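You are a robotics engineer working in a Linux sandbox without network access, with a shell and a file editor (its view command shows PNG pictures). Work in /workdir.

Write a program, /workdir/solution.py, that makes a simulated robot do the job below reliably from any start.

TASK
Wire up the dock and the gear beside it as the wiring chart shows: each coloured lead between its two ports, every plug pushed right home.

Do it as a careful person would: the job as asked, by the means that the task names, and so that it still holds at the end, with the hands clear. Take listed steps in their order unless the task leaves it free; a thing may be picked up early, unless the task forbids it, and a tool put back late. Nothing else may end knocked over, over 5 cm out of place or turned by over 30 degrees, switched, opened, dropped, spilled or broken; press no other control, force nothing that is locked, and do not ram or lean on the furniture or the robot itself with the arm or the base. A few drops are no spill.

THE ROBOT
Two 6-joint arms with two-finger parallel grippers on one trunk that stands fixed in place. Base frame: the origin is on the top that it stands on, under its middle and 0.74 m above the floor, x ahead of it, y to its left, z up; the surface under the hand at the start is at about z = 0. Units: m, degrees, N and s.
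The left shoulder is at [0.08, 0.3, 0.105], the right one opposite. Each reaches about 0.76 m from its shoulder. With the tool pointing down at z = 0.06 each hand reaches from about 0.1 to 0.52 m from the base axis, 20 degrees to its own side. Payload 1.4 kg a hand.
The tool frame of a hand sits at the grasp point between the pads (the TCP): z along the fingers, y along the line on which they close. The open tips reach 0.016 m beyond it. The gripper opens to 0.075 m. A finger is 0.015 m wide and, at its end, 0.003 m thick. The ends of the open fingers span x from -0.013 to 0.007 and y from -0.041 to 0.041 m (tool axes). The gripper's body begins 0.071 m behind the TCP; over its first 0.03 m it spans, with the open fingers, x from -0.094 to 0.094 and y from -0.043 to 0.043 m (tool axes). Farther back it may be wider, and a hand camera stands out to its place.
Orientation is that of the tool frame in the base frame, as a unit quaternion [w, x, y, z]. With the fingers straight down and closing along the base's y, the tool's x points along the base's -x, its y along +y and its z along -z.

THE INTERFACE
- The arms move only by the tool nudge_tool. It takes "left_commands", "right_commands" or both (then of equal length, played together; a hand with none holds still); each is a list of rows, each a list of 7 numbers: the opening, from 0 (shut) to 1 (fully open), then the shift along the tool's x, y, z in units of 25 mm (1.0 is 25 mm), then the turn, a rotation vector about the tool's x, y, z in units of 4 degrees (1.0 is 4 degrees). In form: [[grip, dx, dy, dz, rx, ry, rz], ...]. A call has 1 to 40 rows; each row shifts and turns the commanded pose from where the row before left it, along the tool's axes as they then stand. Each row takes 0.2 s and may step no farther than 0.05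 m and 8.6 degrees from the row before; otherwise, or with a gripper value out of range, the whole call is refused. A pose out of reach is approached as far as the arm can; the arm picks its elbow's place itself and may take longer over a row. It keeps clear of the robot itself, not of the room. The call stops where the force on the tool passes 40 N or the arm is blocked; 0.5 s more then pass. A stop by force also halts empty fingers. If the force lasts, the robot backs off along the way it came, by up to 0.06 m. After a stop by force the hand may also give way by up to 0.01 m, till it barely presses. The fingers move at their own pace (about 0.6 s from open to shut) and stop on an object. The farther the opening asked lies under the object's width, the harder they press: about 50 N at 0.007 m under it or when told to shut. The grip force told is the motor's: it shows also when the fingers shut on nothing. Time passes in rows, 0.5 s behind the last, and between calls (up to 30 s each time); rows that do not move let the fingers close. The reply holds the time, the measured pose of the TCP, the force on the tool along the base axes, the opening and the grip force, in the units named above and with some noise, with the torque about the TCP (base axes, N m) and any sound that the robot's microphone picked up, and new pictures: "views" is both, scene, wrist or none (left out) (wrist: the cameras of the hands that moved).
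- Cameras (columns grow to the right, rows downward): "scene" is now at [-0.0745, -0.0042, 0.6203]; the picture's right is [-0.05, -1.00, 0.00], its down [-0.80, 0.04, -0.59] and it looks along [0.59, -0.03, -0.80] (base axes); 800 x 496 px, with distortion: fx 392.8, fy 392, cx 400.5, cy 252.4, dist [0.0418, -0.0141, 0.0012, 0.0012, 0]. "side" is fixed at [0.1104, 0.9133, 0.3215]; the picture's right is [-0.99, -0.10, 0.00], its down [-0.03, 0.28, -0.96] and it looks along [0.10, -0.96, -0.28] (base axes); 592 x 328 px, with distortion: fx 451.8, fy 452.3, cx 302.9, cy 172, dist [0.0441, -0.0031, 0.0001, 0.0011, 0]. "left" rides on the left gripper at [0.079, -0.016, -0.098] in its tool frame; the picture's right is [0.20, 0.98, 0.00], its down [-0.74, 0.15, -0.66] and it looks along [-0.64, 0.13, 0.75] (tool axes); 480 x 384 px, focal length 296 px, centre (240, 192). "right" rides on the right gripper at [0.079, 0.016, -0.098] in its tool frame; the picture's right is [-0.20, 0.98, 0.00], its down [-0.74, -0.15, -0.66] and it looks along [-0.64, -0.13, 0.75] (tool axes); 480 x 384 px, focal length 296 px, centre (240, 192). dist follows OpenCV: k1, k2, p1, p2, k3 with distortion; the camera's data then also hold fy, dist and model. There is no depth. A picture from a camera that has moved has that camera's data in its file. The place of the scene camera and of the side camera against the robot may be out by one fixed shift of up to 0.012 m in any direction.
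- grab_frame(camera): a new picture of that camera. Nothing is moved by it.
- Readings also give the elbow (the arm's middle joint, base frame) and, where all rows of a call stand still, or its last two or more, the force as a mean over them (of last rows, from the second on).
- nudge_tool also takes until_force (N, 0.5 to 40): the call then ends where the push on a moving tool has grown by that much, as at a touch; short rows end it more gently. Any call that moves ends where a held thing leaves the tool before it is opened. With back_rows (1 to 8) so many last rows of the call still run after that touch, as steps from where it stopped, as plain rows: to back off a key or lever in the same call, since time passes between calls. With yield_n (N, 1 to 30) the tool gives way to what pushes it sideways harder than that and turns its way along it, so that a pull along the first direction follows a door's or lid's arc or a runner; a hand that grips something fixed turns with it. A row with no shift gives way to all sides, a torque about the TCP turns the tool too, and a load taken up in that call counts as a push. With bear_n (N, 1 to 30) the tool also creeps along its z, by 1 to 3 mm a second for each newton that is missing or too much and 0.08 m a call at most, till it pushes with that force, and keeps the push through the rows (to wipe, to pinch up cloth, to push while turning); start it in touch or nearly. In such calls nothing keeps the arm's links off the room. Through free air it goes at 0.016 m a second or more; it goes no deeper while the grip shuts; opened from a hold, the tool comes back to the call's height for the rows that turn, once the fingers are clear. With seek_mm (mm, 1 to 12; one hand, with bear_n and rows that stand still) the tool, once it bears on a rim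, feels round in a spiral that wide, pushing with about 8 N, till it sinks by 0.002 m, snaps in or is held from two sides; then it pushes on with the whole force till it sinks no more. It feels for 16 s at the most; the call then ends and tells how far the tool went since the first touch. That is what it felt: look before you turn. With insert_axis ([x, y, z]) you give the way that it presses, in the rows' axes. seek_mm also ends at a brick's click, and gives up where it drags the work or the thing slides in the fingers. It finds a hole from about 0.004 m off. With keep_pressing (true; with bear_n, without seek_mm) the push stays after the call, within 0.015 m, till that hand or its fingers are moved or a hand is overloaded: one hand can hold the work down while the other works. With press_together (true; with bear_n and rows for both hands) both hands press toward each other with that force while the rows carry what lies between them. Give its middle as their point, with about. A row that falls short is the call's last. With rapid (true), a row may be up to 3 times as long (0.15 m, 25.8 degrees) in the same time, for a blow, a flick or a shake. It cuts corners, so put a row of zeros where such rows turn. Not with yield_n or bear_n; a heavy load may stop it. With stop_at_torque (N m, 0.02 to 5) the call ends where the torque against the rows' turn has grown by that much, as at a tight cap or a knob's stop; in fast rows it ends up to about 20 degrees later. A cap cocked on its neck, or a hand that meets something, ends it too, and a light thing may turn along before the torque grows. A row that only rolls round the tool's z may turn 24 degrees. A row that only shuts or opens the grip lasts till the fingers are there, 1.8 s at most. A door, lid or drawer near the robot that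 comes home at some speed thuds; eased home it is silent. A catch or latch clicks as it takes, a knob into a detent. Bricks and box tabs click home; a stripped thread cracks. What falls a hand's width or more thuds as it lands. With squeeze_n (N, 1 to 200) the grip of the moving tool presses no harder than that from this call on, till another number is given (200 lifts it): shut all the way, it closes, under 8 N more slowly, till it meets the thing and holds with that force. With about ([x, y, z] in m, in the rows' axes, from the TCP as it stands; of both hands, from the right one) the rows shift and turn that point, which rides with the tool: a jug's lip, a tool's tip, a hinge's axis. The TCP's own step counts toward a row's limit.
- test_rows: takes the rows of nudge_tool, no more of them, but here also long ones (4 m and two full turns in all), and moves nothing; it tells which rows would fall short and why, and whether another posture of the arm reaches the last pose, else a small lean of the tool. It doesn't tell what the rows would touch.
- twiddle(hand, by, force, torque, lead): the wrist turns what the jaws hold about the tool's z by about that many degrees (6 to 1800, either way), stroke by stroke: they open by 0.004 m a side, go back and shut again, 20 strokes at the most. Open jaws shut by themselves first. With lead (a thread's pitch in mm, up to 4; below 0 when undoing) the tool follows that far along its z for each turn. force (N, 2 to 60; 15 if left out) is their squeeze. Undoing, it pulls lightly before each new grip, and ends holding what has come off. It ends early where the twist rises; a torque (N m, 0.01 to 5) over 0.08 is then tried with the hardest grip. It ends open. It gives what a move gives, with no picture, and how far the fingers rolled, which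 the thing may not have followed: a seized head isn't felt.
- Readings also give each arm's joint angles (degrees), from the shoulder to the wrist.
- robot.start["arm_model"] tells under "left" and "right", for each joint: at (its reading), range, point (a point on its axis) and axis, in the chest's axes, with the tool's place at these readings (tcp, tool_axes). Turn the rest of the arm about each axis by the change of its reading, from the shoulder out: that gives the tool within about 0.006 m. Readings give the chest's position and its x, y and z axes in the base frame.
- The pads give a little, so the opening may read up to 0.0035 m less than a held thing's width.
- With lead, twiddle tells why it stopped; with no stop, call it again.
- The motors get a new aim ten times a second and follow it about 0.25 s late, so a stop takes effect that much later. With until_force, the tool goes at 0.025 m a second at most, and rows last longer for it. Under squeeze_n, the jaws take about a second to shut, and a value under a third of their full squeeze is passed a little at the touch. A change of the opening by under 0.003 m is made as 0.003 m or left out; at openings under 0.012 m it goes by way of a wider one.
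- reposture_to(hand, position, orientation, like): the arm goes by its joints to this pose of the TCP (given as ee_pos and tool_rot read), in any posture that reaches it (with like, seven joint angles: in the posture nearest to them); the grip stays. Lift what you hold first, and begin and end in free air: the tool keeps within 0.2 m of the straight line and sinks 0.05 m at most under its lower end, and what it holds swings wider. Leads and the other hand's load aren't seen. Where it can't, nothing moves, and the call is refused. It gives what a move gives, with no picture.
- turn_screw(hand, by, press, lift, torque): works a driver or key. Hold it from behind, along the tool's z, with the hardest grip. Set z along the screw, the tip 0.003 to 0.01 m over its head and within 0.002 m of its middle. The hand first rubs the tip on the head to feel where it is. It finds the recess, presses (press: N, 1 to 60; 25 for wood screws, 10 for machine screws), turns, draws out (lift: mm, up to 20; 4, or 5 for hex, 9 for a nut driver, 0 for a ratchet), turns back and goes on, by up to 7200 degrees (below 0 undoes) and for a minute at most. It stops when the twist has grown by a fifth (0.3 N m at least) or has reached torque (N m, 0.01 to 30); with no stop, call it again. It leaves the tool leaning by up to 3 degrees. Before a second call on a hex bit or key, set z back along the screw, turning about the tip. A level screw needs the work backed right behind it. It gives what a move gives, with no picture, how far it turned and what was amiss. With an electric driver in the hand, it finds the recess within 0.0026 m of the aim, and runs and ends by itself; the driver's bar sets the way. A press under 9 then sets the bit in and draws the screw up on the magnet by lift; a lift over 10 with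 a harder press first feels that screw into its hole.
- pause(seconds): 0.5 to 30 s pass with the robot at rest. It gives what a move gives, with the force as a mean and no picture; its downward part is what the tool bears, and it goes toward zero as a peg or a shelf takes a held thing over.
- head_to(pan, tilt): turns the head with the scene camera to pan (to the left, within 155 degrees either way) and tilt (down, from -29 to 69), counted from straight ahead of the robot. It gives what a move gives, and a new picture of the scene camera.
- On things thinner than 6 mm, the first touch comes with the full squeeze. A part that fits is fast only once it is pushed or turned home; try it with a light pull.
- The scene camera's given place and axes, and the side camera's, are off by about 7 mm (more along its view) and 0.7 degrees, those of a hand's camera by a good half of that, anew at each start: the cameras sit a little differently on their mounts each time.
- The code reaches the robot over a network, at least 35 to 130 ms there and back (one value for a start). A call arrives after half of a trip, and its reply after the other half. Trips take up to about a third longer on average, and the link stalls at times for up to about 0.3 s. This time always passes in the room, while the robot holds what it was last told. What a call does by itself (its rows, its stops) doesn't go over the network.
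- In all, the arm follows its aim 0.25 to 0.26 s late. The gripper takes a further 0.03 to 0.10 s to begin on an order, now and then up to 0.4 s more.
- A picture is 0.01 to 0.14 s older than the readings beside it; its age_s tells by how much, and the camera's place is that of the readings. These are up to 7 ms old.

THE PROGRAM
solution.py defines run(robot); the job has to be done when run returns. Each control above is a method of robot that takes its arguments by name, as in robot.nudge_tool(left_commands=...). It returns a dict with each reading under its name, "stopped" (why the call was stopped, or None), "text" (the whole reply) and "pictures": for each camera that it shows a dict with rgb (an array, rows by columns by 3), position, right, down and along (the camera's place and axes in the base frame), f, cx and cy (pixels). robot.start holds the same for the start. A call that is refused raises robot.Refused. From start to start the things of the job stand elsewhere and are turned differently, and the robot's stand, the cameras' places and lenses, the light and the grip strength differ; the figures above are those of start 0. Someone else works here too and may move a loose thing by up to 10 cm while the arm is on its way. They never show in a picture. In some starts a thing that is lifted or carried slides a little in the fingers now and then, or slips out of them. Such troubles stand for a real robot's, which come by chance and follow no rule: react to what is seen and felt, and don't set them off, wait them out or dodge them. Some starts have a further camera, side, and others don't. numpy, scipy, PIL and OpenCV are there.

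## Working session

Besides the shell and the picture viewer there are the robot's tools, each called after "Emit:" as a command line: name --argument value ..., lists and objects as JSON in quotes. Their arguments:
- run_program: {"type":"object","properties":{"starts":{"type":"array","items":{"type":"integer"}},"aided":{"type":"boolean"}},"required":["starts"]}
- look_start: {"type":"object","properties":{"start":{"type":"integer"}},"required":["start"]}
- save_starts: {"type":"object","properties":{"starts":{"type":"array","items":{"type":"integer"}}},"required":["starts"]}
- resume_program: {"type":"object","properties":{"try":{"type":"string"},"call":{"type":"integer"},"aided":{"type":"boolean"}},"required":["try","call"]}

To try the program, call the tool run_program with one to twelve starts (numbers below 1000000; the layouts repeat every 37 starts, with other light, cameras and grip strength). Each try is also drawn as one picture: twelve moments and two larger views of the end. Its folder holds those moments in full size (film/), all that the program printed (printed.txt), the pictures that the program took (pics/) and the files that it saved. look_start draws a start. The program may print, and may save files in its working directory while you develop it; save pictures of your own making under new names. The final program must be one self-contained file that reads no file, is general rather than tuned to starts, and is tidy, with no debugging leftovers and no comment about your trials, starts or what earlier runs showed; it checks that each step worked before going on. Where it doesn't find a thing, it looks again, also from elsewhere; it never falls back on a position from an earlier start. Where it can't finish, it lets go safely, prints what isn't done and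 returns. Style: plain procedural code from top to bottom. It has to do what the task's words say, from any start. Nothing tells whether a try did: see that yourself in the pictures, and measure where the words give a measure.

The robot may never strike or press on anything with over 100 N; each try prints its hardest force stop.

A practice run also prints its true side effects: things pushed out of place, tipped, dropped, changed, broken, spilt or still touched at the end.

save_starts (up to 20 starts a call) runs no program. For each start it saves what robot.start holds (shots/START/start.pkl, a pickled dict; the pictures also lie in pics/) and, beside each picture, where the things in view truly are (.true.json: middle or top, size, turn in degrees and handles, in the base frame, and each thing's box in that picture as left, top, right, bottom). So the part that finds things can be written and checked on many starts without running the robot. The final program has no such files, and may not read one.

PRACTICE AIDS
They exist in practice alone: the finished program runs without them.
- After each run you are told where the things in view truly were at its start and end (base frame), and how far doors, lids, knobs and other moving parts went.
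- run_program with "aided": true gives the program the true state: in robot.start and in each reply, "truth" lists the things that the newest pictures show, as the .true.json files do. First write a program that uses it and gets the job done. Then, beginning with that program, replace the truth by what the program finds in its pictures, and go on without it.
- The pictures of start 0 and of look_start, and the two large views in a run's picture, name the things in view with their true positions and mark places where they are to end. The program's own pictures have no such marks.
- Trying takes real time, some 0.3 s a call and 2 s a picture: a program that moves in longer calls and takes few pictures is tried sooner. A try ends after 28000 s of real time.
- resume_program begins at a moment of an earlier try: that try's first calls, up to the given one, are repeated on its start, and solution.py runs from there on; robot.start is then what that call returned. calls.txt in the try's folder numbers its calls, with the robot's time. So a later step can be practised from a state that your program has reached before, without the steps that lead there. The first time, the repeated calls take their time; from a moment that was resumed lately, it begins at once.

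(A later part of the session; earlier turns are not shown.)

```bash
cd /workdir && cat src/a_head.py src/b_geom.py src/c_arm.py src/f_room.py
```

```text
from itertools import islice, product

import numpy as np
import cv2
from scipy.optimize import least_squares, linear_sum_assignment
from scipy.spatial.distance import cdist

HANDS = ('left', 'right')
S = {}


# ---------------------------------------------------------------- geometry

def rot(v):
    return cv2.Rodrigues(np.array(v, float))[0]


def turn_of(R):
    """Rotation vector of a rotation matrix."""
    v = np.array([R[2, 1] - R[1, 2], R[0, 2] - R[2, 0], R[1, 0] - R[0, 1]]) / 2
    s, c = np.linalg.norm(v), (np.trace(R) - 1) / 2
    return v * np.arctan2(s, c) / s if s > 1e-7 else cv2.Rodrigues(np.ascontiguousarray(R))[0].ravel()


def frame(p=(0, 0, 0), R=np.eye(3)):
    T = np.eye(4)
    T[:3, :3], T[:3, 3] = R, p
    return T


def inv(T):
    return frame(-T[:3, :3].T @ T[:3, 3], T[:3, :3].T)


def apply(T, points):
    return np.asarray(points) @ T[:3, :3].T + T[:3, 3]


def moved(T, x):
    """T shifted by x[:3] and turned about its own origin by x[3:], both in the outer frame."""
    return frame(T[:3, 3] + x[:3], rot(x[3:6]) @ T[:3, :3])


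def shifted(T, dx=0., dy=0., dz=0.):
    return frame(T[:3, 3] + [dx, dy, dz], T[:3, :3])


def gap(A, B):
    """The shift and turn that take A to B."""
    return np.r_[B[:3, 3] - A[:3, 3], turn_of(B[:3, :3] @ A[:3, :3].T)]


def about(axis, degrees):
    return rot(np.eye(3)[axis] * np.radians(degrees))


def tool_rot(yaw, tilt):
    """Fingers down, leaning forward by tilt, with forward turned to the heading yaw."""
    return about(2, yaw) @ about(1, -tilt) @ np.diag([-1., 1, -1])


def heading(v):
    return np.degrees(np.arctan2(v[1], v[0]))


def wrap(degrees):
    return (degrees + 180) % 360 - 180


def pose_read(reply, hand):
    w, *v = reply[hand + '_tool_rot']
    n = np.linalg.norm(v)
    return frame(reply[hand + '_ee_pos'], rot(np.array(v) / max(n, 1e-9) * 2 * np.arctan2(n, w)))


def camera_read(pic):
    u, _, v = np.linalg.svd(np.array([pic['right'], pic['down'], pic['along']], float).T)
    return frame(pic['position'], u @ v)


def project(pic, C, points):
    c = (np.reshape(points, (-1, 3)) - C[:3, 3]) @ C[:3, :3]
    n = c[:, :2] / np.maximum(c[:, 2:], 1e-3)
    if 'dist' in pic:
        k1, k2, p1, p2, k3 = pic['dist']
        n = np.clip(n, -1.6, 1.6)
        x, y = n.T
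        r = x * x + y * y
        n = np.c_[x * k + 2 * p1 * x * y + p2 * (r + 2 * x * x), y * k + p1 * (r + 2 * y * y) + 2 * p2 * x * y]
    return n * [pic['f'], pic.get('fy', pic['f'])] + [pic['cx'] - .5, pic['cy'] - .5]


# ---------------------------------------------------------------- the arms' model
# The world frame stands on the desk under the dock's USB 2 port: x into the devices, y to the left.
# S['told'] holds each arm as the robot describes it, in the base frame; S['arm'] holds it as calibrated, in the world frame.

JOINTS = [0, 1, 3, 4, 5, 6]


def load_arm(start, hand):
    m = start['arm_model'][hand]
    chest = frame(start['chest position'], np.array(start['chest axes'], float).T)
    axes = np.array(m['axis'], float)[JOINTS] @ chest[:3, :3].T
    u, _, v = np.linalg.svd(np.array(m['tool_axes'], float).T)
    return dict(at=np.radians(m['at'])[JOINTS], range=np.radians(m['range'])[JOINTS], axes=axes / np.linalg.norm(axes, axis=1)[:, None],
                points=apply(chest, np.array(m['point'], float)[JOINTS]), tool=chest @ frame(m['tcp'], u @ v))


def forward(arm, q):
    """The tool's pose, the joints' axes and a point on each."""
    R, p, axes, points = np.eye(3), np.zeros(3), np.empty((6, 3)), np.empty((6, 3))
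    for i, angle in enumerate(q - arm['at']):
        axes[i], points[i] = R @ arm['axes'][i], R @ arm['points'][i] + p
        R = R @ rot(arm['axes'][i] * angle)
        p = points[i] - R @ arm['points'][i]
    return frame(p, R) @ arm['tool'], axes, points


def jacobian(axes, points, at):
    a, r = axes.T, (at - points).T
    return np.r_[a[[1, 2, 0]] * r[[2, 0, 1]] - a[[2, 0, 1]] * r[[1, 2, 0]], a]


def tool_at(hand, q):
    return forward(S['arm'][hand], q)[0]


def joints_for(hand, T, q=None, margin=4.):
    """The joint readings that put the tool at T, or None where the arm can't reach it."""
    arm = S['arm'][hand]
    if q is None:
        bearing = heading(T[:3, 3] - .16 * T[:3, 2] - .04 * T[:3, 0] - arm['points'][0])
        side = 1 if hand == 'left' else -1
        q = np.radians([-side * bearing, 30, 80, 60, 90, side * wrap(heading(T[:3, 1]) - bearing - 90)])
    for _ in range(20):
        at, axes, points = forward(arm, q)
        miss = gap(at, T)
        if np.abs(miss).max() < 2e-5:
            low, high = arm['range'].T + np.radians([[margin], [-margin]])
            return q if np.all((q > low) & (q < high)) else None
        J = jacobian(axes, points, at[:3, 3])
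        step = np.linalg.solve(J.T @ J + 1e-5 * np.eye(6), J.T @ miss)
        q = q + step / max(1, np.abs(step).max() / .5)
    return None


def joints_read(reply, hand):
    """The joint readings, refined by the finer reading of the tool's pose."""
    q, weight = np.radians(reply[hand + '_joint angles'])[JOINTS], np.array([5, 5, 5, 1, 1, 1])
    at, axes, points = forward(S['told'][hand], q)
    J = jacobian(axes, points, at[:3, 3]) * weight[:, None]
    return q + np.linalg.solve(J.T @ J + 1e-3 * np.eye(6), J.T @ (gap(at, pose_read(reply, hand)) * weight))


# ---------------------------------------------------------------- keeping clear of things

WALL_Y = -.65
BOXES = np.array([[0, right, -1, depth, left, height] for left, right, height, depth, _ in DEVICES.values()] + [
    [.05, -.36, -1, .09, -.23, .17],  # the router's aerials
    [.09, -.29, -1, 1, .19, .25], [.15, -.29, -1, 1, .19, .6],  # the chart on its stand
    [.24, -2, -1, 1, 2, 2], [-2, -2, -1, 2, WALL_Y, 2]])
FINGER = np.array([  # three cross-sections of a finger from its tip up, in tool axes, y from its pad outward
    [[6.7, 0, 16], [6.7, 2.9, 16], [-5.5, 0, 16], [-5.5, 2.5, 16]],
    [[6.7, .9, -11], [6.7, 7.8, -11], [-28.6, .9, -10], [-28.6, 4, -10]],
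    [[6.7, 3.3, -51], [6.7, 24.3, -51], [-82, 3.3, -41.5], [-82, 15, -41.5]]]) / 1000
FINGER_POINTS = np.r_[np.linspace(FINGER[0], FINGER[1], 5).reshape(-1, 3), np.linspace(FINGER[1], FINGER[2], 8)[1:].reshape(-1, 3),
                      [[-.094, 0, -.043], [-.094, .02, -.043], [-.094, .02, -.06], [-.045, .033, -.052], [.007, .033, -.052]]]
PALM = np.array([[x, y, -.073, .012] for x in (-.082, -.043, -.004) for y in (-.036, 0, .036)] + [[-.043, 0, z, .038] for z in (-.105, -.14, -.175)])


def arm_balls(hand, q, width, loaded=True):
    """Points on the fingers, then balls that cover a held plug, the rest of the hand and the arm down to its shoulder."""
    T, axes, points = forward(S['arm'][hand], q)
    lens, fingers = S['mount'][hand], FINGER_POINTS + [0, width / 2, 0]
    cube = lens[:3, 3] - .012 * lens[:3, 2]
    rise = np.cross(points[3] - points[2], axes[2]) * .23
    load = apply(S['load'][hand], [[.008, 0, 0], [-.006, 0, 0]]) if loaded and hand in S['load'] else np.zeros((0, 3))
    centres = np.r_[apply(T, np.r_[fingers, fingers * [1, -1, 1], load, [cube, cube * [.5, .5, 1] - [0, 0, .008]], PALM[:, :3]]),
                    [points[4] + .028 * axes[4], points[3]], np.linspace(points[3], points[2] + rise, 5)[1:], np.linspace(points[2], points[1], 4)]
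    return centres, np.r_[np.zeros(2 * len(fingers)), [.007] * len(load), .014, .008, PALM[:, 3], [.055] * 2, [.06] * 8]


def fixed_balls():
    """Balls that cover the head's pole and both arms' feet."""
    left, right = (moved(S['base'], S['cal'][hand][:6]) for hand in HANDS)
    pole = apply((left + right) / 2, np.linspace([0, 0, .03], [-.11, 0, .58], 9))
    feet = [apply(base, [.06, y, z]) for base, y in ((left, .3), (right, -.3)) for z in (.03, .1)]
    return np.r_[pole, feet], np.r_[[.065] * 2, [.04] * 7, [.055] * 4]


def robot_balls(hand):
    """Balls that cover the other arm and the robot's fixed parts."""
    other = HANDS[hand == 'left']
    (centres, radii), (fixed, sizes) = arm_balls(other, S['q'][other], .075), fixed_balls()
    keep = (radii > 0) | (np.arange(len(radii)) % 5 == 0)
    return np.r_[centres[keep], fixed], np.r_[radii[keep] + .02, sizes + np.r_[np.zeros(9), 0, .025, 0, .025]]


def clearance(hand, q, width, floor=0., others=None, loaded=True):
    """How far the arm is from the devices, the room, the plugs that are in, the rest of the robot, and the given floor."""
    centres, radii = arm_balls(hand, q, width, loaded)
    plugged = [[-.055, PORTS[n][3] - .009, -1, 0, PORTS[n][3] + .009, .038] for n in S['home']]
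    boxes = np.r_[BOXES, np.reshape(plugged, (-1, 6))]
    out = np.maximum(boxes[:, :3] - centres[:, None], centres[:, None] - boxes[:, 3:])
    room = (np.linalg.norm(np.maximum(out, 0), axis=2) + np.minimum(out.max(2), 0)).min(1)
    room = np.minimum(room, np.minimum(centres[:, 2] - floor, centres[:, 0] - S['base'][0, 3] + .21))
    balls, sizes = robot_balls(hand) if others is None else others
    body = (cdist(centres[:-4], np.r_[balls, centres[-3:]]) - np.r_[sizes, radii[-3:] - .015]).min(1)
    return min((room - radii).min(), (body - radii[:-4])[:-2].min())


def way_clearance(hand, a, b, width, floor, least):
    """True if the arm keeps the least clearance on its way from the joints a to b."""
    others, count = robot_balls(hand), int(np.abs(b - a) @ [.5, .5, .4, .2, .2, .1] / .015) + 2
    shares = sorted(np.linspace(0, 1, count)[1:], key=lambda s: s * 4.7 % 1)
    return all(clearance(hand, a + (b - a) * s, width, floor, others) > least for s in shares)


def find_way(hand, a, b, width):
    """Joint readings that lead from a to b with the fingers above the leads, or None."""
    floor = .012
    least = min(.012, clearance(hand, a, width, floor) - .002, clearance(hand, b, width, floor) - .002)

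    def raised(q, back, up):
        return joints_for(hand, shifted(tool_at(hand, q), -back, 0, up), q, 0)

    def ways():
        yield [b]
        lifts = ((0, .03), (.04, .02), (.04, .06), (0, .1), (.08, .12))
        for lift in lifts:
            yield [raised((a + b) / 2, *lift), b]
            yield [raised(a, *lift), raised(b, *lift), b]
            yield [raised(a, *lift), raised((a + b) / 2, lift[0] * 2, lift[1] * 1.5), raised(b, *lift), b]
        for share in () if hand in S['load'] else (.5, .2, .8, 0, 1):
            for lean in (0, -20, 15):
                middle = np.r_[a[0] + (b[0] - a[0]) * share, np.radians([lean, 95 - .75 * lean, 80, 90, 0])]
                yield [middle, b]
                for lift in lifts[1:4]:
                    yield [raised(a, *lift), middle, raised(b, *lift), b]
    for way in ways():
        if all(q is not None for q in way) and all(way_clearance(hand, p, q, width, floor, least) for p, q in zip([a] + way, way)):
            return way
    return None
```

```bash
cd /workdir && cat src/d_row.py src/d_scene.py src/e_cal.py src/g_finger.py
```

```text
# ---------------------------------------------------------------- the device fronts: lettering and sockets

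FONT = {  # advance and pen strokes of each letter, for a cap height of 10
    'I': (4.0, [[2, 0, 2, 10]]),
    'N': (10.5, [[1.9, 0, 1.9, 10, 2.2, 10, 8.2, 0, 8.6, 0, 8.6, 10]]),
    'U': (10.5, [[1.9, 10, 1.9, 3.6, 2.8, 1.4, 5.2, .7, 7.6, 1.4, 8.5, 3.6, 8.5, 10]]),
    'S': (9.7, [[7.8, 7.8, 6.9, 9, 4.8, 9.3, 2.6, 8.8, 1.9, 7.3, 2.9, 5.8, 6.9, 4.5, 8.1, 2.9, 7.3, 1.2, 4.8, .7, 2.4, 1.2, 1.5, 2.4]]),
    'B': (10.5, [[2, 5.2, 6.5, 5.2, 8.3, 4.4, 8.8, 2.9, 8.2, 1.4, 6.3, .8, 2, .8, 2, 9.2, 6, 9.2, 7.6, 8.7, 8.1, 7.4, 7.6, 6, 6, 5.2]]),
    'A': (10.5, [[1.4, 0, 5.2, 10, 9.1, 0], [2.7, 3.3, 7.8, 3.3]]),
    'D': (10.5, [[2, .8, 2, 9.2, 5, 9.2, 7.5, 8.3, 8.8, 6, 8.8, 4, 7.5, 1.7, 5, .8, 2, .8]]),
    'O': (11.3, [[5.6, .7, 3.1, 1.5, 1.7, 3.8, 1.7, 6.2, 3.1, 8.5, 5.6, 9.3, 8.2, 8.5, 9.6, 6.2, 9.6, 3.8, 8.2, 1.5, 5.6, .7]]),
    'L': (8.9, [[2, 10, 2, .8, 7.6, .8]]),
    'C': (10.5, [[8.8, 7.5, 7.7, 8.8, 5.6, 9.3, 3.2, 8.6, 1.7, 6.2, 1.7, 3.8, 3.2, 1.4, 5.6, .7, 7.8, 1.3, 9, 2.8]]),
    'V': (9.7, [[1.2, 10, 4.8, 0, 8.5, 10]]),
    '1': (8.1, [[1.7, 7.8, 4.4, 9.5, 4.4, .7], [1.7, .7, 7, .7]]),
    '2': (8.1, [[1.6, 7.6, 2.4, 9, 4.1, 9.3, 5.8, 8.8, 6.4, 7.2, 5.5, 5.4, 2.6, 3, 1.4, .8, 6.8, .8]]),
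    '9': (8.1, [[6.4, 6, 5.4, 4.5, 3.8, 4.1, 2.1, 4.8, 1.5, 6.7, 2.2, 8.7, 3.9, 9.3, 5.8, 8.5, 6.6, 5.2, 5.8, 1.6, 3.9, .7, 1.9, 1.7]]),
    ' ': (4.0, [])}
DEVICES = {  # left edge, right edge, height, depth, shade
    'speaker': (.3675, .2925, .13, .08, 50), 'label maker': (.2625, .1575, .095, .085, 190), 'dock': (.1275, -.1275, .061, .08, 90),
    'drive': (-.159, -.205, .1, .09, 50), 'router': (-.235, -.355, .061, .08, 190), 'power unit': (-.385, -.49, .065, .08, 50)}
PORTS = [  # device, label, kind, place along the row, cap height of the label
    ('speaker', 'IN', 'audio', .330, .0099), ('label maker', 'USB', 'usb', .210, .0094), ('dock', 'AUDIO', 'audio', .100, .00836),
    ('dock', 'USB 1', 'usb', .050, .0091), ('dock', 'USB 2', 'usb', 0., .0091), ('dock', 'LAN', 'lan', -.050, .0097),
    ('dock', 'DC', 'dc', -.100, .0094), ('drive', 'USB', 'usb', -.1822, .0094), ('router', 'LAN', 'lan', -.2673, .0097),
    ('router', 'DC', 'dc', -.3233, .0094), ('power unit', '19 V', 'dc', -.4115, .0095), ('power unit', '12 V', 'dc', -.4635, .0095)]
PORT_Z, LABEL_Z, FACE_X = .030, .05115, .0007
HOLE = {'audio': (.0044, .0044), 'usb': (.0128, .0054), 'lan': (.0126, .009), 'dc': (.0064, .0064)}
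RES = .0004


def make_marks():
    """A place and a picture for each letter and each socket of the fronts."""
    marks, k = [], 8 / RES
    for n, (device, text, kind, y, cap) in enumerate(PORTS):
        shade, s = DEVICES[device][4], cap / 10
        edges = np.cumsum([0] + [FONT[c][0] for c in text])
        left = y + .0002 + s * edges[-1] / 2
        sheet = np.zeros((int(.02 * k), int(.06 * k)), np.uint8)
        for c, e in zip(text, edges):
            for line in FONT[c][1]:
                points = np.reshape(line, (-1, 2)) + [e, -5]
                cv2.polylines(sheet, [np.int32(points * [s * k, -s * k] + [.006 * k, .01 * k])], False, 255, int(1.85 * s * k))
        sheet[:int((.01 - 5.1 * s) * k)] = sheet[int((.01 + 5.1 * s) * k):] = 0
        sheet = cv2.resize(sheet, None, fx=1 / 8, fy=1 / 8, interpolation=cv2.INTER_AREA).astype(np.float32)
        sheet = cv2.GaussianBlur(sheet, (0, 0), .9) * (1 if shade < 128 else -1)
        for c, e in zip(text, edges):
            if c != ' ':
                a = round((.006 + (e - .6) * s) / RES) - 3 * (c == 'I')
                b = round((.006 + (e + FONT[c][0] + .6) * s) / RES) + 3 * (c == 'I')
                marks.append((np.array([FACE_X, left + .006 - (a + b) / 2 * RES, LABEL_Z]), sheet[7:43, a:b], n))
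        w, h = HOLE[kind]
        W, H = 2 * int((w / 2 + .003) / RES), 2 * int((h / 2 + .003) / RES)
        gy, gx = (np.mgrid[:H * 8, :W * 8] + .5 - np.array([H * 4, W * 4])[:, None, None]) / k
        out = np.hypot(gx, gy) - w / 2 if w == h else np.maximum(abs(gx) - w / 2, abs(gy) - h / 2)
        patch = np.where(out < 0, 42, np.where(out < .0006, 150, shade)).astype(np.float32)
        patch = cv2.GaussianBlur(cv2.resize(patch, (W, H), interpolation=cv2.INTER_AREA), (0, 0), .9)
        marks.append((np.array([0, y, PORT_Z]), patch, n))
    return marks


MARKS = make_marks()


def front_view(pic, image, C, at, w, h):
    """The plane of the fronts around the point at, as seen square on."""
    K = np.array([[pic['f'], 0, pic['cx'] - .5], [0, pic['f'], pic['cy'] - .5], [0, 0, 1]])
    H = K @ C[:3, :3].T @ np.c_[[0, -RES, 0], [0, 0, -RES], at + [0, RES * (w - 1) / 2, RES * (h - 1) / 2] - C[:3, 3]]
    return cv2.warpPerspective(image, H, (w, h), flags=cv2.INTER_CUBIC | cv2.WARP_INVERSE_MAP, borderMode=cv2.BORDER_REPLICATE)


def peak_offset(three):
    return (three[0] - three[2]) / (2 * (three[0] - 2 * three[1] + three[2]) - 1e-9)


def match_marks(pic, gray, C, reach, peaks, least):
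    """Rows of: number of the mark, its place, the place where it seems to be, and the score of the match."""
    found, m, edge = [], int(reach / RES), 6 - reach * 1000
    for i, (at, patch, _) in enumerate(MARKS):
        u, v = project(pic, C, at)[0]
        if not (edge < u < gray.shape[1] - edge and edge < v < gray.shape[0] - edge) or np.linalg.norm(at - C[:3, 3]) > .33:
            continue
        score = cv2.matchTemplate(front_view(pic, gray, C, at, patch.shape[1] + 2 * m, patch.shape[0] + 2 * m), patch, cv2.TM_CCOEFF_NORMED)
        top = (score == cv2.dilate(score, np.ones((7, 7)))) & (score > least)
        top[[0, -1]] = top[:, [0, -1]] = False
        for r, c in sorted(zip(*np.nonzero(top)), key=lambda rc: -score[rc])[:peaks]:
            dy, dz = c + peak_offset(score[r, c - 1:c + 2]) - m, r + peak_offset(score[r - 1:r + 2, c]) - m
            found.append((i, *at, *(at - [0, dy * RES, dz * RES]), score[r, c]))
    return np.reshape(found, (-1, 8))


def agreeing(found):
    """The matches that one shift, turn and small change of scale explains best."""
    a, b = found[:, 2] + 1j * found[:, 3], found[:, 5] + 1j * found[:, 6]
    i, j = np.nonzero(np.triu(abs(a[:, None] - a) > .008))
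    scale = (b[i] - b[j]) / (a[i] - a[j])
    i, scale = i[abs(scale - 1) < .16], scale[abs(scale - 1) < .16]
    if not len(i):
        return found[:0]
    near = abs(b[i, None] + scale[:, None] * (a - a[i, None]) - b) < .001 + .03 * abs(a - a[i, None])
    return found[near[np.argmax((near * (found[:, 7] - .45)).sum(1))]]


def locate_camera(pic, C0, reach, spread, fewest):
    """The camera's pose from the marks in its picture, with its information matrix; None if too few are seen."""
    gray = cv2.cvtColor(pic['rgb'], cv2.COLOR_RGB2GRAY).astype(np.float32)
    found = agreeing(match_marks(pic, gray, C0, reach, 4, .55))
    C, x = C0, np.zeros(6)
    for noise, next_reach in ((1., .004), (.25, .002), (.25, .0016), (.25, 0)):
        if len(found) < fewest:
            return None
        points, seen = found[:, 1:4], project(pic, C, found[:, 4:7])
        weight = (found[:, 7:] - .5) / .4 / noise

        def misses(x):
            e = (project(pic, moved(C0, x), points) - seen) * weight
            n = np.linalg.norm(e, axis=1, keepdims=True) + 1e-9
            return np.r_[(e * np.sqrt(4 * np.log1p(n ** 2 / 4)) / n).ravel(), x / np.repeat(spread, 3)]
        fit = least_squares(misses, x, x_scale=[.001] * 3 + [.01] * 3)
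        x = fit.x
        C = moved(C0, x)
        if next_reach:
            found = match_marks(pic, gray, C, next_reach, 1, .72)
    good = np.linalg.norm(project(pic, C, points) - seen, axis=1) < 1
    if good.sum() < fewest:
        return None
    return dict(C=C, info=fit.jac[:-6].T @ fit.jac[:-6], marks=found[good, 0].astype(int))


def sample(image, pixels):
    u, v = np.int32(np.clip(pixels + .5, 0, [image.shape[1] - 1, image.shape[0] - 1])).T
    return image[v, u]


def find_row(pic):
    """Where the row of devices stands in the base frame (x, y, heading), and how well the scene picture agrees."""
    points, expected = [], []
    for left, right, height, depth, shade in DEVICES.values():
        for y in np.linspace(right + .007, left - .007, int((left - right) / .014) + 1):
            points += [(0, y, .01), (0, y, height - .01), (.012, y, height), (depth - .02, y, height), (-.01, y, 0), (-.025, y, 0)]
            expected += [(0, shade)] * 4 + [(100, 90)] * 2
        for y in (left + .014, right - .014):
            points += [(0, y, 0), (.012, y, 0)]
            expected += [(70, 70)] * 2
    points, expected, C = np.array(points), np.array(expected) - np.mean(expected, 0), camera_read(pic)
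    rgb = pic['rgb'].astype(np.float32)
    best, sharp = np.array([.5, .08, 0]), np.dstack([np.clip(300 * (1 - rgb[..., 2] / (rgb[..., 0] + 15)) - 50, 0, 100), rgb[..., 2]])
    for blur, steps, counts in ((3, (.012, .014, .04), (13, 32, 8)), (1.5, (.004, .004, .012), (5, 5, 5)), (1, (.0015, .0015, .004), (4, 4, 4))):
        features = cv2.GaussianBlur(sharp, (0, 0), blur)
        xs, ys, turns = (b + s * np.arange(-n, n + 1) for b, s, n in zip(best, steps, counts))
        places, top = np.array([(x, y, 0) for x in xs for y in ys]), -1
        for turn in turns:
            seen = sample(features, project(pic, C, places[:, None] + points @ rot([0, 0, turn]).T)).reshape(len(places), -1, 2)
            seen = seen - seen.mean(1, keepdims=True)
            score = ((seen * expected).sum(1) / (np.linalg.norm(seen, axis=1) + 1) / np.linalg.norm(expected, axis=0)).mean(1)
            if score.max() > top:
                top, best = score.max(), np.r_[places[score.argmax(), :2], turn]
    return best, top


# ---------------------------------------------------------------- calibration of the hands
# Each hand has these errors: its base (6), its joints (6), its gripper's place (3) and its camera's mount (6).

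CAL_SPREAD = np.r_[.02, .02, .004, .01, .012, .04, .02, .02, .02, .04, .04, .05, [.003] * 6, [.007] * 3]


def use_calibration(hand, cal):
    told, W = S['told'][hand], moved(S['base'], cal[:6])
    S['cal'][hand], S['mount'][hand] = cal, S['told mount'][hand] @ moved(np.eye(4), cal[15:])
    S['arm'][hand] = dict(at=told['at'] - cal[6:12], range=told['range'], axes=told['axes'] @ W[:3, :3].T,
                          points=apply(W, told['points']), tool=W @ told['tool'] @ frame(cal[12:15]))


def camera(hand):
    return tool_at(hand, S['q'][hand]) @ S['mount'][hand]


def point_slopes(hand, q, place):
    """The pose of a frame that rides on the tool, and how it changes with the errors."""
    T, axes, points = forward(S['arm'][hand], q)
    P, J = T @ place, np.zeros((6, len(CAL_SPREAD)))
    J[:3, :3], J[:3, 12:15] = np.eye(3), T[:3, :3]
    J[:, 3:6] = jacobian(np.eye(3), np.tile(S['base'][:3, 3] + S['cal'][hand][:3], (3, 1)), P[:3, 3])
    J[:, 6:12] = jacobian(axes, points, P[:3, 3])
    return P, J


def calibrate(hand):
    """Fits the hand's errors to all its sightings of the fronts and of its fingertips, and to its touches of the desk."""
    for _ in range(3):
        cal, terms = S['cal'][hand], []
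        for q, seen, info in S['fixes'][hand]:
            C, J = point_slopes(hand, q, S['mount'][hand])
            J[:3, 15:18] = J[3:, 18:] = C[:3, :3]
            miss = gap(C, seen)
            terms.append((J, miss, info / max(1, miss @ info @ miss / 20)))
        for q, tip, height in S['touches'][hand]:
            P, J = point_slopes(hand, q, frame(tip))
            terms.append((J[2:3], [height - P[2, 3]], np.eye(1) / .0004 ** 2))
        if hand in S['tips']:
            pic, tips, seen = S['tips'][hand]
            shown = np.array([project(pic, S['mount'][hand] @ moved(np.eye(4), d), tips).ravel() for d in np.eye(7, 6) * 1e-5])
            terms.append((np.c_[np.zeros((4, 15)), (shown[:6] - shown[6]).T / 1e-5], seen.ravel() - shown[6], np.eye(4) / .4 ** 2))
        H = np.diag(CAL_SPREAD ** -2.) + sum(J.T @ info @ J for J, _, info in terms)
        g = -cal / CAL_SPREAD ** 2 + sum(J.T @ info @ miss for J, miss, info in terms)
        use_calibration(hand, cal + np.linalg.solve(H, g))


def find_fronts(pic, C, fewest):
    """The camera's pose from the fronts, which are sought near where they are expected, and then farther off."""
    return locate_camera(pic, C, .006, (.002, .009), fewest) or locate_camera(pic, C, .014, (.005, .025), 3)


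def sight_row(hand, roughly_known=False):
    """Finds the fronts in the hand's newest picture, and adds that sighting to the calibration."""
    pic, C = S['pic'][hand], camera(hand)
    if roughly_known:
        fix = locate_camera(pic, C, .025, (.012, .06), 5) or locate_camera(pic, C, .048, (.02, .08), 7)
    else:
        fix = find_fronts(pic, C, 3)
    if fix:
        slack = np.diag(np.repeat([.0007, .004], 3) ** 2)
        S['fixes'][hand].append((S['q'][hand], fix['C'], np.linalg.inv(np.linalg.inv(fix['info'] + 1e-3 * np.eye(6)) + slack)))
        calibrate(hand)
    return fix


# ---------------------------------------------------------------- the fingers in the hand's pictures

def finger_pieces(width):
    return [(FINGER[i:i + 2].reshape(-1, 3) + [0, width / 2, 0]) * [1, side, 1] for side in (1, -1) for i in (0, 1)]


def outline_mask(shape, outlines, corner=(0, 0)):
    """The share of each pixel that the convex hulls of these sets of picture points cover."""
    mask = np.zeros((shape[0] * 4, shape[1] * 4), np.uint8)
    for points in outlines:
        cv2.fillConvexPoly(mask, cv2.convexHull(np.int32(np.clip(points - corner + .5, -2000, 2000) * 64 - 8)), 255, cv2.LINE_8, 4)
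    return cv2.resize(mask, shape[1::-1], interpolation=cv2.INTER_AREA).astype(np.float32) / 255


def find_fingertips(pic, C, width, reach=24):
    """For each finger: the place of its tip in tool axes, where the picture shows it, and the score of the match."""
    red, found = pic['rgb'][..., 0].astype(np.float32), []
    outlines = [project(pic, C, piece) for piece in finger_pieces(width)]
    for side in (1, -1):
        tip = (FINGER[0, :2].mean(0) + [0, width / 2, 0]) * [1, side, 1]
        at = project(pic, C, tip)[0]
        u, v = np.int32(at) - [12, 6]
        patch = cv2.GaussianBlur(-outline_mask((26, 25), outlines, (u, v)), (0, 0), .7)
        score = cv2.matchTemplate(red[v - reach:v + 26 + reach, u - reach:u + 25 + reach], patch, cv2.TM_CCOEFF_NORMED)
        r, c = np.add(np.unravel_index(np.argmax(score[1:-1, 1:-1]), (2 * reach - 1,) * 2), 1)
        found.append((tip, at + [c + peak_offset(score[r, c - 1:c + 2]) - reach, r + peak_offset(score[r - 1:r + 2, c]) - reach], score[r, c]))
    return found


def sight_fingers(hand):
    """Adds the open fingertips in the hand's newest picture to the calibration; true once both are well known."""
    pic, sightings = S['pic'][hand], S['tip sightings'][hand]
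    found = find_fingertips(pic, S['told mount'][hand], S['reply'][hand + '_width'])
    for earlier, (_, at, score) in zip(sightings, found):
        if score > .9:
            earlier.append((score, *at))
    if not all(sightings):
        return False
    best = [np.array(sorted(s)[-3:]) for s in sightings]
    S['tips'][hand] = pic, [f[0] for f in found], np.array([np.median(b[b[:, 0] > b[-1, 0] - .03, 1:], 0) for b in best])
    return all(b[-1, 0] > .96 or len(b) == 3 and np.ptp(b[:, 1:], axis=0).max() < 1 for b in best)
```

```bash
cd /workdir && cat src/h_plug.py src/i_move.py src/j_find.py
```

```text
# ---------------------------------------------------------------- plugs in pictures
# A plug's frame lies in the middle of its body's front: x toward the tip, y across its width.

PLUGS = {  # the body's length, width and height, and the length of the tip
    'audio': (.028, .012, .012, .014), 'usb': (.028, .018, .012, .009), 'lan': (.028, .016, .014, .013), 'dc': (.028, .013, .013, .010)}
COLOURS = ('green', 'blue', 'red', 'yellow', 'black', 'purple')
INKS = np.array([[52, 31, 48], [57, 48, 29], [26, 57, 59], [6, 11, 46], [65, 66, 69], [36, 51, 28]])  # what each takes of red, green and blue
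WOOD = np.array([171., 135, 82])
ROUNDING, RELIEF = .002, (.010, .0048, .003)
GLOBE = np.array([rot(v)[2] for v in np.random.default_rng(0).normal(size=(80, 3)) * 2])
RING = np.array([[0, np.cos(a), np.sin(a)] for a in np.arange(10) * np.pi / 5])


def plug_size(colour):
    return PLUGS[PORTS[S['wiring'][colour][0]][2]]


def colour_maps(pic):
    """For each lead's colour, how surely each pixel shows it, from 0 to 1. The desk's wood sets the white balance."""
    if 'maps' not in pic:
        rgb = pic['rgb'].astype(np.float32)
        r, g, b = rgb[::4, ::4].reshape(-1, 3).T
        wood = (r > g) & (g > b) & (r - b > .3 * r) & (r - b < .68 * r) & (g > .6 * r) & (r > 70) & (r < 250)
        desk = np.median(np.c_[r, g, b][wood], 0) if wood.sum() > 200 else WOOD
        r, g, b = np.moveaxis(rgb * np.float32(np.clip(WOOD / desk * desk[1] / WOOD[1], .85, 1.2)), 2, 0)
        top = np.maximum(np.maximum(r, g), b) + 12
        tints = {'green': ((g - np.maximum(r, b)) / top, .14, .3), 'blue': (np.minimum(b - r, 3 * (g - r) + 10) / top - (b <= g), .16, .36),
                 'red': ((r - g - abs(g - b)) / top, .27, .45), 'yellow': ((np.minimum(r, g) - b) / top, .45, .24),
                 'purple': ((np.minimum(r, b) - g) / top, .1, .26)}
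        maps = pic['maps'] = {colour: np.clip((tint - half) / span + .5, 0, 1) for colour, (tint, half, span) in tints.items()}
        warmth = 2 * r - b
        shade = np.percentile(warmth[::4, ::4].ravel()[wood], 12) if wood.sum() > 200 else 150
        around = cv2.morphologyEx(cv2.blur(warmth, (3, 3)), cv2.MORPH_CLOSE, np.ones((17, 17) if 'dist' in pic else (51, 51)))
        limit = .44 * shade + .22 * np.maximum(around, shade)
        dark = (1 - np.maximum(warmth, g) / limit) / .7
        if 'dist' not in pic:  # from close by, a shadow is as brown as the wood and a black lead is not
            brown = cv2.GaussianBlur((r - b) / top, (0, 0), .6)
            dark = np.minimum(dark, (.86 - brown / (np.median(brown[::4, ::4].ravel()[wood]) if wood.sum() > 200 else .5)) / .3)
            dark = cv2.morphologyEx(dark, cv2.MORPH_OPEN, np.ones((3, 3)))
        maps['black'] = np.clip(dark + .5, 0, 1) * (1 - np.max(list(maps.values()), 0))
    return pic['maps']


def hull_distance(points, pixels):
    """Distance of each pixel from the convex hull of the points, below zero inside."""
    P = points[cv2.convexHull(np.float32(points), returnPoints=False).ravel()]
    edge = np.roll(P, -1, 0) - P
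    length = np.hypot(*edge.T) + 1e-9
    ex, ey = edge.T / length
    dx, dy = pixels[:, :1] - P[:, 0], pixels[:, 1:] - P[:, 1]
    out, along = (dx * ey - dy * ex).max(1), dx * ex + dy * ey
    return np.where(out > 0, np.sqrt(((dx * ey - dy * ex) ** 2 + (along - np.clip(along, 0, length)) ** 2).min(1)), out)


def plug_distances(pic, C, P, size, pixels):
    """Distance of each pixel from the plug's body and from its strain relief, and the pixels to a metre there."""
    length, width, height = size[:3]
    scale = pic['f'] / max((apply(P, [-length / 2, 0, 0]) - C[:3, 3]) @ C[:3, 2], .03)
    core = CORNERS * (np.array([length, width, height]) / 2 - ROUNDING) - [length / 2, 0, 0]
    cone = np.r_[RING * RELIEF[1] - [length, 0, 0], RING * RELIEF[2] - [length + RELIEF[0], 0, 0]]
    seen = project(pic, C, apply(P, np.r_[core, cone]))
    return hull_distance(seen[:8], pixels) - ROUNDING * scale, hull_distance(seen[8:], pixels), scale


def fit_plug(pic, C, colour, P0, spread, hidden=None, size=None, bands=(.005, .002), first=None):
    """Fits the plug's outline to the picture, from P0 and with the given spread of its six freedoms along its own axes."""
    size = size or plug_size(colour)
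    shown, free = colour_maps(pic)[colour], np.flatnonzero(spread)
    x = np.zeros(len(free)) if first is None else np.array(first)[free]

    def pose(x):
        return P0 @ moved(np.eye(4), np.eye(6)[:, free] @ x)
    for band in bands:
        P = pose(x)
        box = project(pic, C, apply(P, CORNERS * [.028, .016, .014] - [.018, 0, 0]))
        (u0, v0), (u1, v1) = np.int32(np.clip([box.min(0), box.max(0)], 0, np.array(shown.shape[::-1]) - 1))
        stride = 2 if (u1 - u0) * (v1 - v0) * band > 15 else 1
        pixels = np.mgrid[u0:u1 + 1:stride, v0:v1 + 1:stride].reshape(2, -1).T
        body, relief, scale = plug_distances(pic, C, P, size, pixels)
        cord = project(pic, C, apply(P, np.r_[RING * .004 - [size[0] + RELIEF[0], 0, 0], RING * .008 - [size[0] + .026, 0, 0]]))
        near = abs(np.minimum(body, relief)) < band * scale + 1
        use = near & (hull_distance(cord, pixels) > 0)
        if hidden is not None:
            use &= ~hidden[pixels[:, 1], pixels[:, 0]]
        if use.sum() < 20:
            return None
        pixels, seen, soft = pixels[use], shown[pixels[use, 1], pixels[use, 0]], max(.6, band * scale / 8)

        def misses(x):
            body, relief, _ = plug_distances(pic, C, pose(x), size, pixels)
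            return np.r_[(.5 - .5 * np.tanh((np.minimum(body, relief) + .4) / soft / 2) - seen) * stride, x / np.array(spread)[free]]
        fit = least_squares(misses, x, x_scale=np.array([.001] * 3 + [.03] * 3)[free], xtol=1e-3, ftol=1e-3, max_nfev=12)
        x = fit.x
    return dict(P=pose(x), x=np.eye(6)[:, free] @ x, miss=np.abs(fit.fun[:len(seen)]).mean() / stride, share=use.sum() / near.sum(), cost=fit.cost)


def finger_mask(hand, near_only=False):
    """The pixels of the hand's newest picture that its fingers cover."""
    pic, C = S['pic'][hand], S['mount'][hand]
    pieces = [p for p in finger_pieces(S['reply'][hand + '_width']) if not near_only or p[:, 1].sum() * C[1, 3] > 0]
    mask = outline_mask(pic['rgb'].shape, [project(pic, C, p) for p in pieces]) > .2
    mask[255:] = True
    return cv2.dilate(np.uint8(mask), np.ones((3, 3))) > 0


# ---------------------------------------------------------------- moving
# S['q'] holds the joints as they read, S['aim'] the joints as they were last commanded.

STIFFNESS = np.array([250., 400., 300., 13., 9., 9.])  # N m per radian
GIVE = .0001  # how far the arm bends, unseen by its motors, in m per N
OPEN = .075


def note(reply):
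    S['reply'] = reply
    S['pic'].update(reply['pictures'])
    heard = ' '.join(line for line in reply['text'].split('\n') if line.startswith('heard'))
    S['snaps'] += heard.count('snap') + heard.count('click')
    S['pops'] += heard.count('pop')
    for hand in HANDS:
        S['q'][hand] = joints_read(reply, hand)
    return reply


def tool(hand):
    return tool_at(hand, S['q'][hand])


def opening(hand):
    return S['reply'][hand + '_width']


def force(hand):
    return S['base'][:3, :3] @ S['reply'][hand + '_contact_force']


def row_between(A, B, grip):
    d = inv(A) @ B
    return [float(v) for v in (grip, *d[:3, 3] / .025, *np.degrees(turn_of(d[:3, :3])) / 4)]


def follow(hand, joints, width=None, step=.04, hold=0, look=False, **options):
    """Moves through these joint readings, evenly in the joints from one to the next; true if nothing stopped it."""
    grip = S['grip'][hand] = S['grip'][hand] if width is None else min(1., width / OPEN)
    q, rows = S['aim'][hand], []
    for goal in joints:
        count, excess = 0, 2
        while excess > 1:
            count = int(count * excess) + 1
            poses = [forward(S['told'][hand], q + (goal - q) * s)[0] for s in np.linspace(0, 1, count + 1)]
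            part = [row_between(A, B, grip) for A, B in zip(poses, poses[1:])]
            excess = max(max(np.linalg.norm(r[1:4]) * .025 / step, np.linalg.norm(r[4:]) * 4 / 8) for r in part)
        rows, q = rows + part, goal
    rows += [[float(grip), 0, 0, 0, 0, 0, 0]] * max(hold, 2 * look)
    S['aim'][hand] = q
    while rows:
        part, rows = rows[:40], rows[40:]
        reply = note(S['robot'].nudge_tool(**{hand + '_commands': part}, views='wrist' if look and not rows else 'none', **options))
        if reply['stopped'] or 'out of reach' in reply['text']:
            S['aim'][hand] = S['q'][hand]
            return False
    return True


def line_joints(hand, A, B, q):
    """Joint readings along the straight way from A to B, or None if a part of it is out of reach."""
    d, joints = gap(A, B), []
    count = int(max(np.linalg.norm(d[:3]) / .035, np.linalg.norm(d[3:]) / .13)) + 1
    for s in np.linspace(0, 1, count + 1)[1:]:
        q = joints_for(hand, moved(A, d * s), q, 0)
        if q is None:
            return None
        joints.append(q)
    return joints


def slide(hand, T, **options):
    """Moves the tool straight to T."""
    joints = line_joints(hand, tool_at(hand, S['aim'][hand]), T, S['aim'][hand])
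    return joints is not None and follow(hand, joints, **options)


def creep(hand, T, **options):
    """A short step to T that carries on the last move, and allows for the lag of the joints after that."""
    q = joints_for(hand, T, S['q'][hand], 0)
    return q is not None and np.linalg.norm(force(hand)) < 14 and follow(hand, [q + np.clip(S['aim'][hand] - S['q'][hand], -.02, .02)], **options)


def travel(hand, q, width=None, **options):
    """Goes to the joints q on a way that is clear."""
    way = None if q is None else find_way(hand, S['aim'][hand], q, max(opening(hand), width or 0))
    return way is not None and follow(hand, way, width, **options)


def anchor(hand):
    """Repeats the commanded pose as an absolute order, so that it is known exactly."""
    T = forward(S['told'][hand], S['aim'][hand])[0]
    v = turn_of(T[:3, :3])
    angle = np.linalg.norm(v)
    try:
        note(S['robot'].reposture_to(hand=hand, position=T[:3, 3].tolist(), like=np.degrees(np.insert(S['aim'][hand], 2, 0)).tolist(),
                                     orientation=np.r_[np.cos(angle / 2), v / angle * np.sin(angle / 2)].tolist()))
    except S['robot'].Refused:
        pass


def begin(robot):
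    start = robot.start
    S.update(robot=robot, base=np.eye(4), home=set(), load={}, snaps=0, pops=0, arm={}, cal={}, mount={}, tips={}, pic={}, q={}, grip=dict.fromkeys(HANDS, 1.))
    S['told'] = {hand: load_arm(start, hand) for hand in HANDS}
    S['told mount'] = {hand: inv(pose_read(start, hand)) @ camera_read(start['pictures'][hand]) for hand in HANDS}
    S['fixes'], S['touches'] = ({hand: [] for hand in HANDS} for _ in range(2))
    S['tip sightings'] = {hand: ([], []) for hand in HANDS}
    note(start)
    S['aim'] = dict(S['q'])


def place_row(row):
    S['base'] = inv(frame([row[0], row[1], 0], rot([0, 0, row[2]])))
    for hand in HANDS:
        use_calibration(hand, np.zeros(len(CAL_SPREAD)))


# ---------------------------------------------------------------- finding the loose plugs

def solid_mask(pic, C, hands):
    """The pixels that show the devices, the plugs that are in, the wall, the robot's pole and feet, or these arms."""
    plugged = [[-.04, PORTS[n][3] - .009, .022, 0, PORTS[n][3] + .009, .038] for n in S['home']]
    mask, outlines = np.zeros(pic['rgb'].shape[:2], np.uint8), []
    for box in np.r_[BOXES[:8].clip([-1, -1, 0] * 2), np.reshape(plugged, (-1, 6))]:
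        for share in np.arange(4) / 4:
            low, size = box[:3], box[3:] - box[:3]
            corners = low + ((CORNERS + 1) / [2, 8, 2] + [0, share, 0]) * np.minimum(size, [.15, 1, 1])
            if ((corners - C[:3, 3]) @ C[:3, 2]).min() > .01:
                outlines.append(project(pic, C, corners))
    balls = [(c, r - .008) for c, r in zip(*fixed_balls())]
    for hand in hands:
        balls += [(c, max(r - .01, .012)) for c, r in zip(*arm_balls(hand, S['q'][hand], opening(hand)))]
    for side in (-.3, .3):
        plate = apply(S['base'], CORNERS * [.045, .11, 0] + [.06, side, 0])
        if ((plate - C[:3, 3]) @ C[:3, 2]).min() > .01:
            outlines.append(project(pic, C, plate))
    for centre, radius in balls:
        if (centre - C[:3, 3]) @ C[:3, 2] > radius + .02:
            outlines.append(project(pic, C, centre + radius * GLOBE))
    for points in outlines:
        cv2.fillConvexPoly(mask, cv2.convexHull(np.int32(np.clip(points, -4000, 4000))), 1)
    return mask > 0


def make_view(pic, C, hidden, low, high, cell):
    """A picture with its camera's pose, and for each cell of a map of the desk from low to high the pixel that shows it."""
    xs, ys = np.arange(low[0], high[0], cell), np.arange(low[1], high[1], cell)
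    points = np.dstack([*np.meshgrid(xs, ys, indexing='ij'), np.full((len(xs), len(ys)), .006)])
    pixels = np.float32(project(pic, C, points).reshape(len(xs), len(ys), 2))
    pixels[((points - C[:3, 3]) @ C[:3, 2] < .03) | (points[..., 1] < WALL_Y)] = -9
    desk = (points[..., 0] < .005) | (points[..., 1] > DEVICES['speaker'][0]) | (points[..., 1] < DEVICES['power unit'][1])
    return dict(pic=pic, C=C, hidden=hidden, low=np.array(low), cell=cell, pixels=pixels,
                seen=cv2.remap(np.float32(~hidden), pixels, None, cv2.INTER_NEAREST) * desk)


def desk_map(view, colour):
    return cv2.remap(colour_maps(view['pic'])[colour], view['pixels'], None, cv2.INTER_LINEAR)


def plug_template(size, angle, smear, cell, half):
    """Weights that reward the colour on a plug that lies at this angle, and punish it around the plug."""
    length, width, height = size[:3]
    ends = np.array([[1, 1], [1, -1], [-1, 1], [-1, -1]])

    def drawn(*parts):
        mask = np.zeros((2 * half + 1,) * 2, np.uint8)
        for points, high in parts:
            points = np.array(points) @ about(2, angle)[:2, :2].T
            points = np.r_[points + smear * high / 2, points - smear * high / 2][:, ::-1] / cell + half
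            cv2.fillConvexPoly(mask, cv2.convexHull(np.int32(points * 16)), 1, cv2.LINE_8, 4)
        return mask
    rear = -length / 2
    body = drawn((ends * [length / 2 - .002, width / 2 - .002], height * .8))
    relief = drawn(([[rear, .003], [rear, -.003], [rear - .01, .0012], [rear - .01, -.0012]], .004)) & ~body
    ring = drawn((ends * [length / 2 + .008, width / 2 + .005], height)) & ~drawn(
        (ends * [length / 2 + .001, width / 2 + .0005], height), (ends * [.01, .005] + [rear - .008, 0], .008))
    front = drawn((ends * [.004, .004] + [length / 2 + .006, 0], 0)) & ring
    return np.float32(.75 * body / body.sum() + .25 * relief / max(relief.sum(), 1) - .8 * ring / ring.sum() - .2 * front / max(front.sum(), 1))


def lying(place, angle, size):
    """The pose of a plug that lies on the desk with the middle of its body at this place."""
    return frame([place[0], place[1], size[2] / 2], about(2, angle)) @ frame([size[0] / 2, 0, 0])


def middle(P):
    return apply(P, [-.014, 0, 0])


def trace_cord(view, colour, P, steps=20):
    """Points along the cord from the plug on, 8 mm apart, and how clearly a thin line of its colour shows at each."""
    shown, at, angle, points, marks = colour_maps(view['pic'])[colour], apply(P, [-.038, 0, 0])[:2], np.radians(heading(-P[:, 0])), [], []
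    for _ in range(steps):
        angles = angle + np.radians(np.arange(-40, 41, 5))
        ways = np.c_[np.cos(angles), np.sin(angles)]
        spots = at + ways[:, None, None] * np.array([.004, .008, .012, .016])[:, None, None] + (ways @ [[0, 1], [-1, 0]])[:, None, None] * np.c_[[0, -.007, .007]]
        pixels = project(view['pic'], view['C'], np.insert(spots, 2, .003, axis=3))
        seen = cv2.remap(shown, np.float32(pixels)[None], None, cv2.INTER_LINEAR).reshape(len(angles), 4, 3).mean(1)
        ridge = seen[:, 0] - .5 * seen[:, 1:].mean(1) - .5 * seen[:, 1:].max(1)
        best = np.argmax(ridge - .25 * (angles - angle) ** 2)
        at, angle = at + .008 * ways[best], angles[best]
        points.append(at)
        marks.append(ridge[best])
    return np.array(points), np.array(marks)


def find_plugs(view, colour, most=8):
    """The plugs of this colour that lie in the view, the surest first."""
    size, cell, C = plug_size(colour), view['cell'], view['C']
    half, reach = round(.036 / cell), round(.008 / cell)
    shown = np.pad(desk_map(view, colour), half + reach)
    blobs, found = cv2.GaussianBlur(shown, (0, 0), .004 / cell), []
    blobs = (blobs - np.maximum(0, 2 * cv2.GaussianBlur(shown, (0, 0), .014 / cell) - .7))[half + reach:-half - reach, half + reach:-half - reach]
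    blobs *= view['seen']
    hidden = view['hidden'] | (cv2.blur(np.max([colour_maps(view['pic'])[c] for c in COLOURS if c not in (colour, 'black')], 0), (3, 3)) > .5)
    for _ in range(most):
        _, peak, _, (j, i) = cv2.minMaxLoc(blobs)
        if peak < .35:
            break
        cv2.circle(blobs, (j, i), round(.014 / cell), 0, -1)
        place = view['low'] + np.array([i, j]) * cell
        smear, best = (place - C[:2, 3]) / (C[2, 3] - .006), (-1,)
        for angle in range(0, 360, 15):
            scores = cv2.matchTemplate(shown[i:i + 2 * (half + reach) + 1, j:j + 2 * (half + reach) + 1], plug_template(size, angle, smear, cell, half), cv2.TM_CCORR)
            _, score, _, at = cv2.minMaxLoc(scores)
            best = max(best, (score, angle, at))
        if best[0] > .35:
            P = lying(place + (np.array(best[2][::-1]) - reach) * cell, best[1], size)
            fit = fit_plug(view['pic'], C, colour, P, (.005, .005, 0, 0, 0, .2), hidden)
            if fit:
                cord, marks = trace_cord(view, colour, fit['P'])
                sure = best[0] - 1.5 * fit['miss'] + .4 * min(marks[:6].mean(), .6) - .5 * max(0, .8 - fit['share'])
                found.append(dict(colour=colour, P=fit['P'], sure=sure, cord=cord, marks=marks, view=view))
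    found = sorted([plug for plug in found if plug['sure'] > .35], key=lambda plug: -plug['sure'])
    return [plug for n, plug in enumerate(found) if all(np.linalg.norm(middle(plug['P']) - middle(other['P'])) > .014 for other in found[:n])]


def covered(view, points, colours):
    """How surely each of these places shows a lead of one of the colours."""
    pixels = project(view['pic'], view['C'], points)
    return np.max([sample(colour_maps(view['pic'])[colour], pixels) for colour in colours], 0) * ~sample(view['hidden'], pixels)


def crossings(plug):
    """How far behind the body's front other leads lie on the plug or on the first part of its cord, as a list of distances."""
    P, size = plug['P'], plug_size(plug['colour'])
    backs, others = np.arange(-size[3], .1, .0005), [colour for colour in COLOURS if colour != plug['colour']]
    spine = np.r_[apply(P, [[size[3], 0, 0], [-size[0] - RELIEF[0], 0, 0]])[:, :2], plug['cord']]
    marks = np.r_[-size[3], size[0] + RELIEF[0] + .008 * np.arange(len(spine) - 1)]
    heights = np.interp(backs, [-size[3], 0, size[0], size[0] + RELIEF[0], .06], [.009, size[2], size[2], .008, .004])
    points = np.c_[np.interp(backs, marks, spine[:, 0]), np.interp(backs, marks, spine[:, 1]), heights]
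    over_tip = covered(plug['view'], points, [colour for colour in others if colour != 'black'])
    on_top = np.where(backs < .002, over_tip, covered(plug['view'], points, others)) > .6
    return backs[1:-1][on_top[2:] & on_top[1:-1] & on_top[:-2]]


def crowding(plug):
    """The area, in square millimetres, of cords and other plugs that lie where the fingers come down beside the plug."""
    view, P, size = plug['view'], plug['P'], plug_size(plug['colour'])
    points = apply(P, [(x, side * (size[1] / 2 + y), .003 - size[2] / 2) for x in np.arange(-.028, -.006, .001)
                       for y in np.arange(.001, .009, .001) for side in (1, -1)])
    body, relief, scale = plug_distances(view['pic'], view['C'], P, size, project(view['pic'], view['C'], points))
    outside = np.minimum(body, relief) > .002 * scale + 1
    others = covered(view, points, [colour for colour in COLOURS if colour not in (plug['colour'], 'black')])
    return int((np.maximum(others, covered(view, points, [plug['colour'], 'black']) * outside) > .65).sum())


def read_chart(pic, C):
    """The two ports of each colour, from the twelve wires that leave the chart's drawing of the devices; None if they aren't clearly seen."""
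    ys, readings = np.arange(.21, -.31, -.001), []
    for z in np.arange(.175, .235, .003):
        pixels = project(pic, C, np.c_[np.full(len(ys), .19 + .3 * (z - .1)), ys, np.full(len(ys), z)])
        line = cv2.blur(cv2.remap(pic['rgb'], np.float32(pixels)[None], None, cv2.INTER_LINEAR).astype(np.float32), (3, 1))
        ink = 1 - line[0] / (cv2.morphologyEx(line, cv2.MORPH_CLOSE, np.ones((1, 19)))[0] + 1)
        depth = ink.max(1)
        wires = np.flatnonzero((depth == cv2.dilate(depth[None], np.ones((1, 15)))[0]) & (depth > .22))
        wires = wires[(np.diff(wires, prepend=3) > 7) & (wires < len(ys) - 10)]
        for first in range(len(wires) - len(PORTS) + 1):
            unlike = cdist(ink[wires[first:first + len(PORTS)]], np.repeat(INKS, 2, 0), 'cosine')
            ports, ends = linear_sum_assignment(unlike)
            pairs = np.sort(np.argsort(ends).reshape(-1, 2)).tolist()
            if unlike[ports, ends].max() < .04 and all(PORTS[a][2] == PORTS[b][2] for a, b in pairs):
                readings.append(pairs)
    best = max(readings, key=readings.count, default=None)
    return dict(zip(COLOURS, best)) if readings.count(best) >= max(3, .7 * len(readings)) else None
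```

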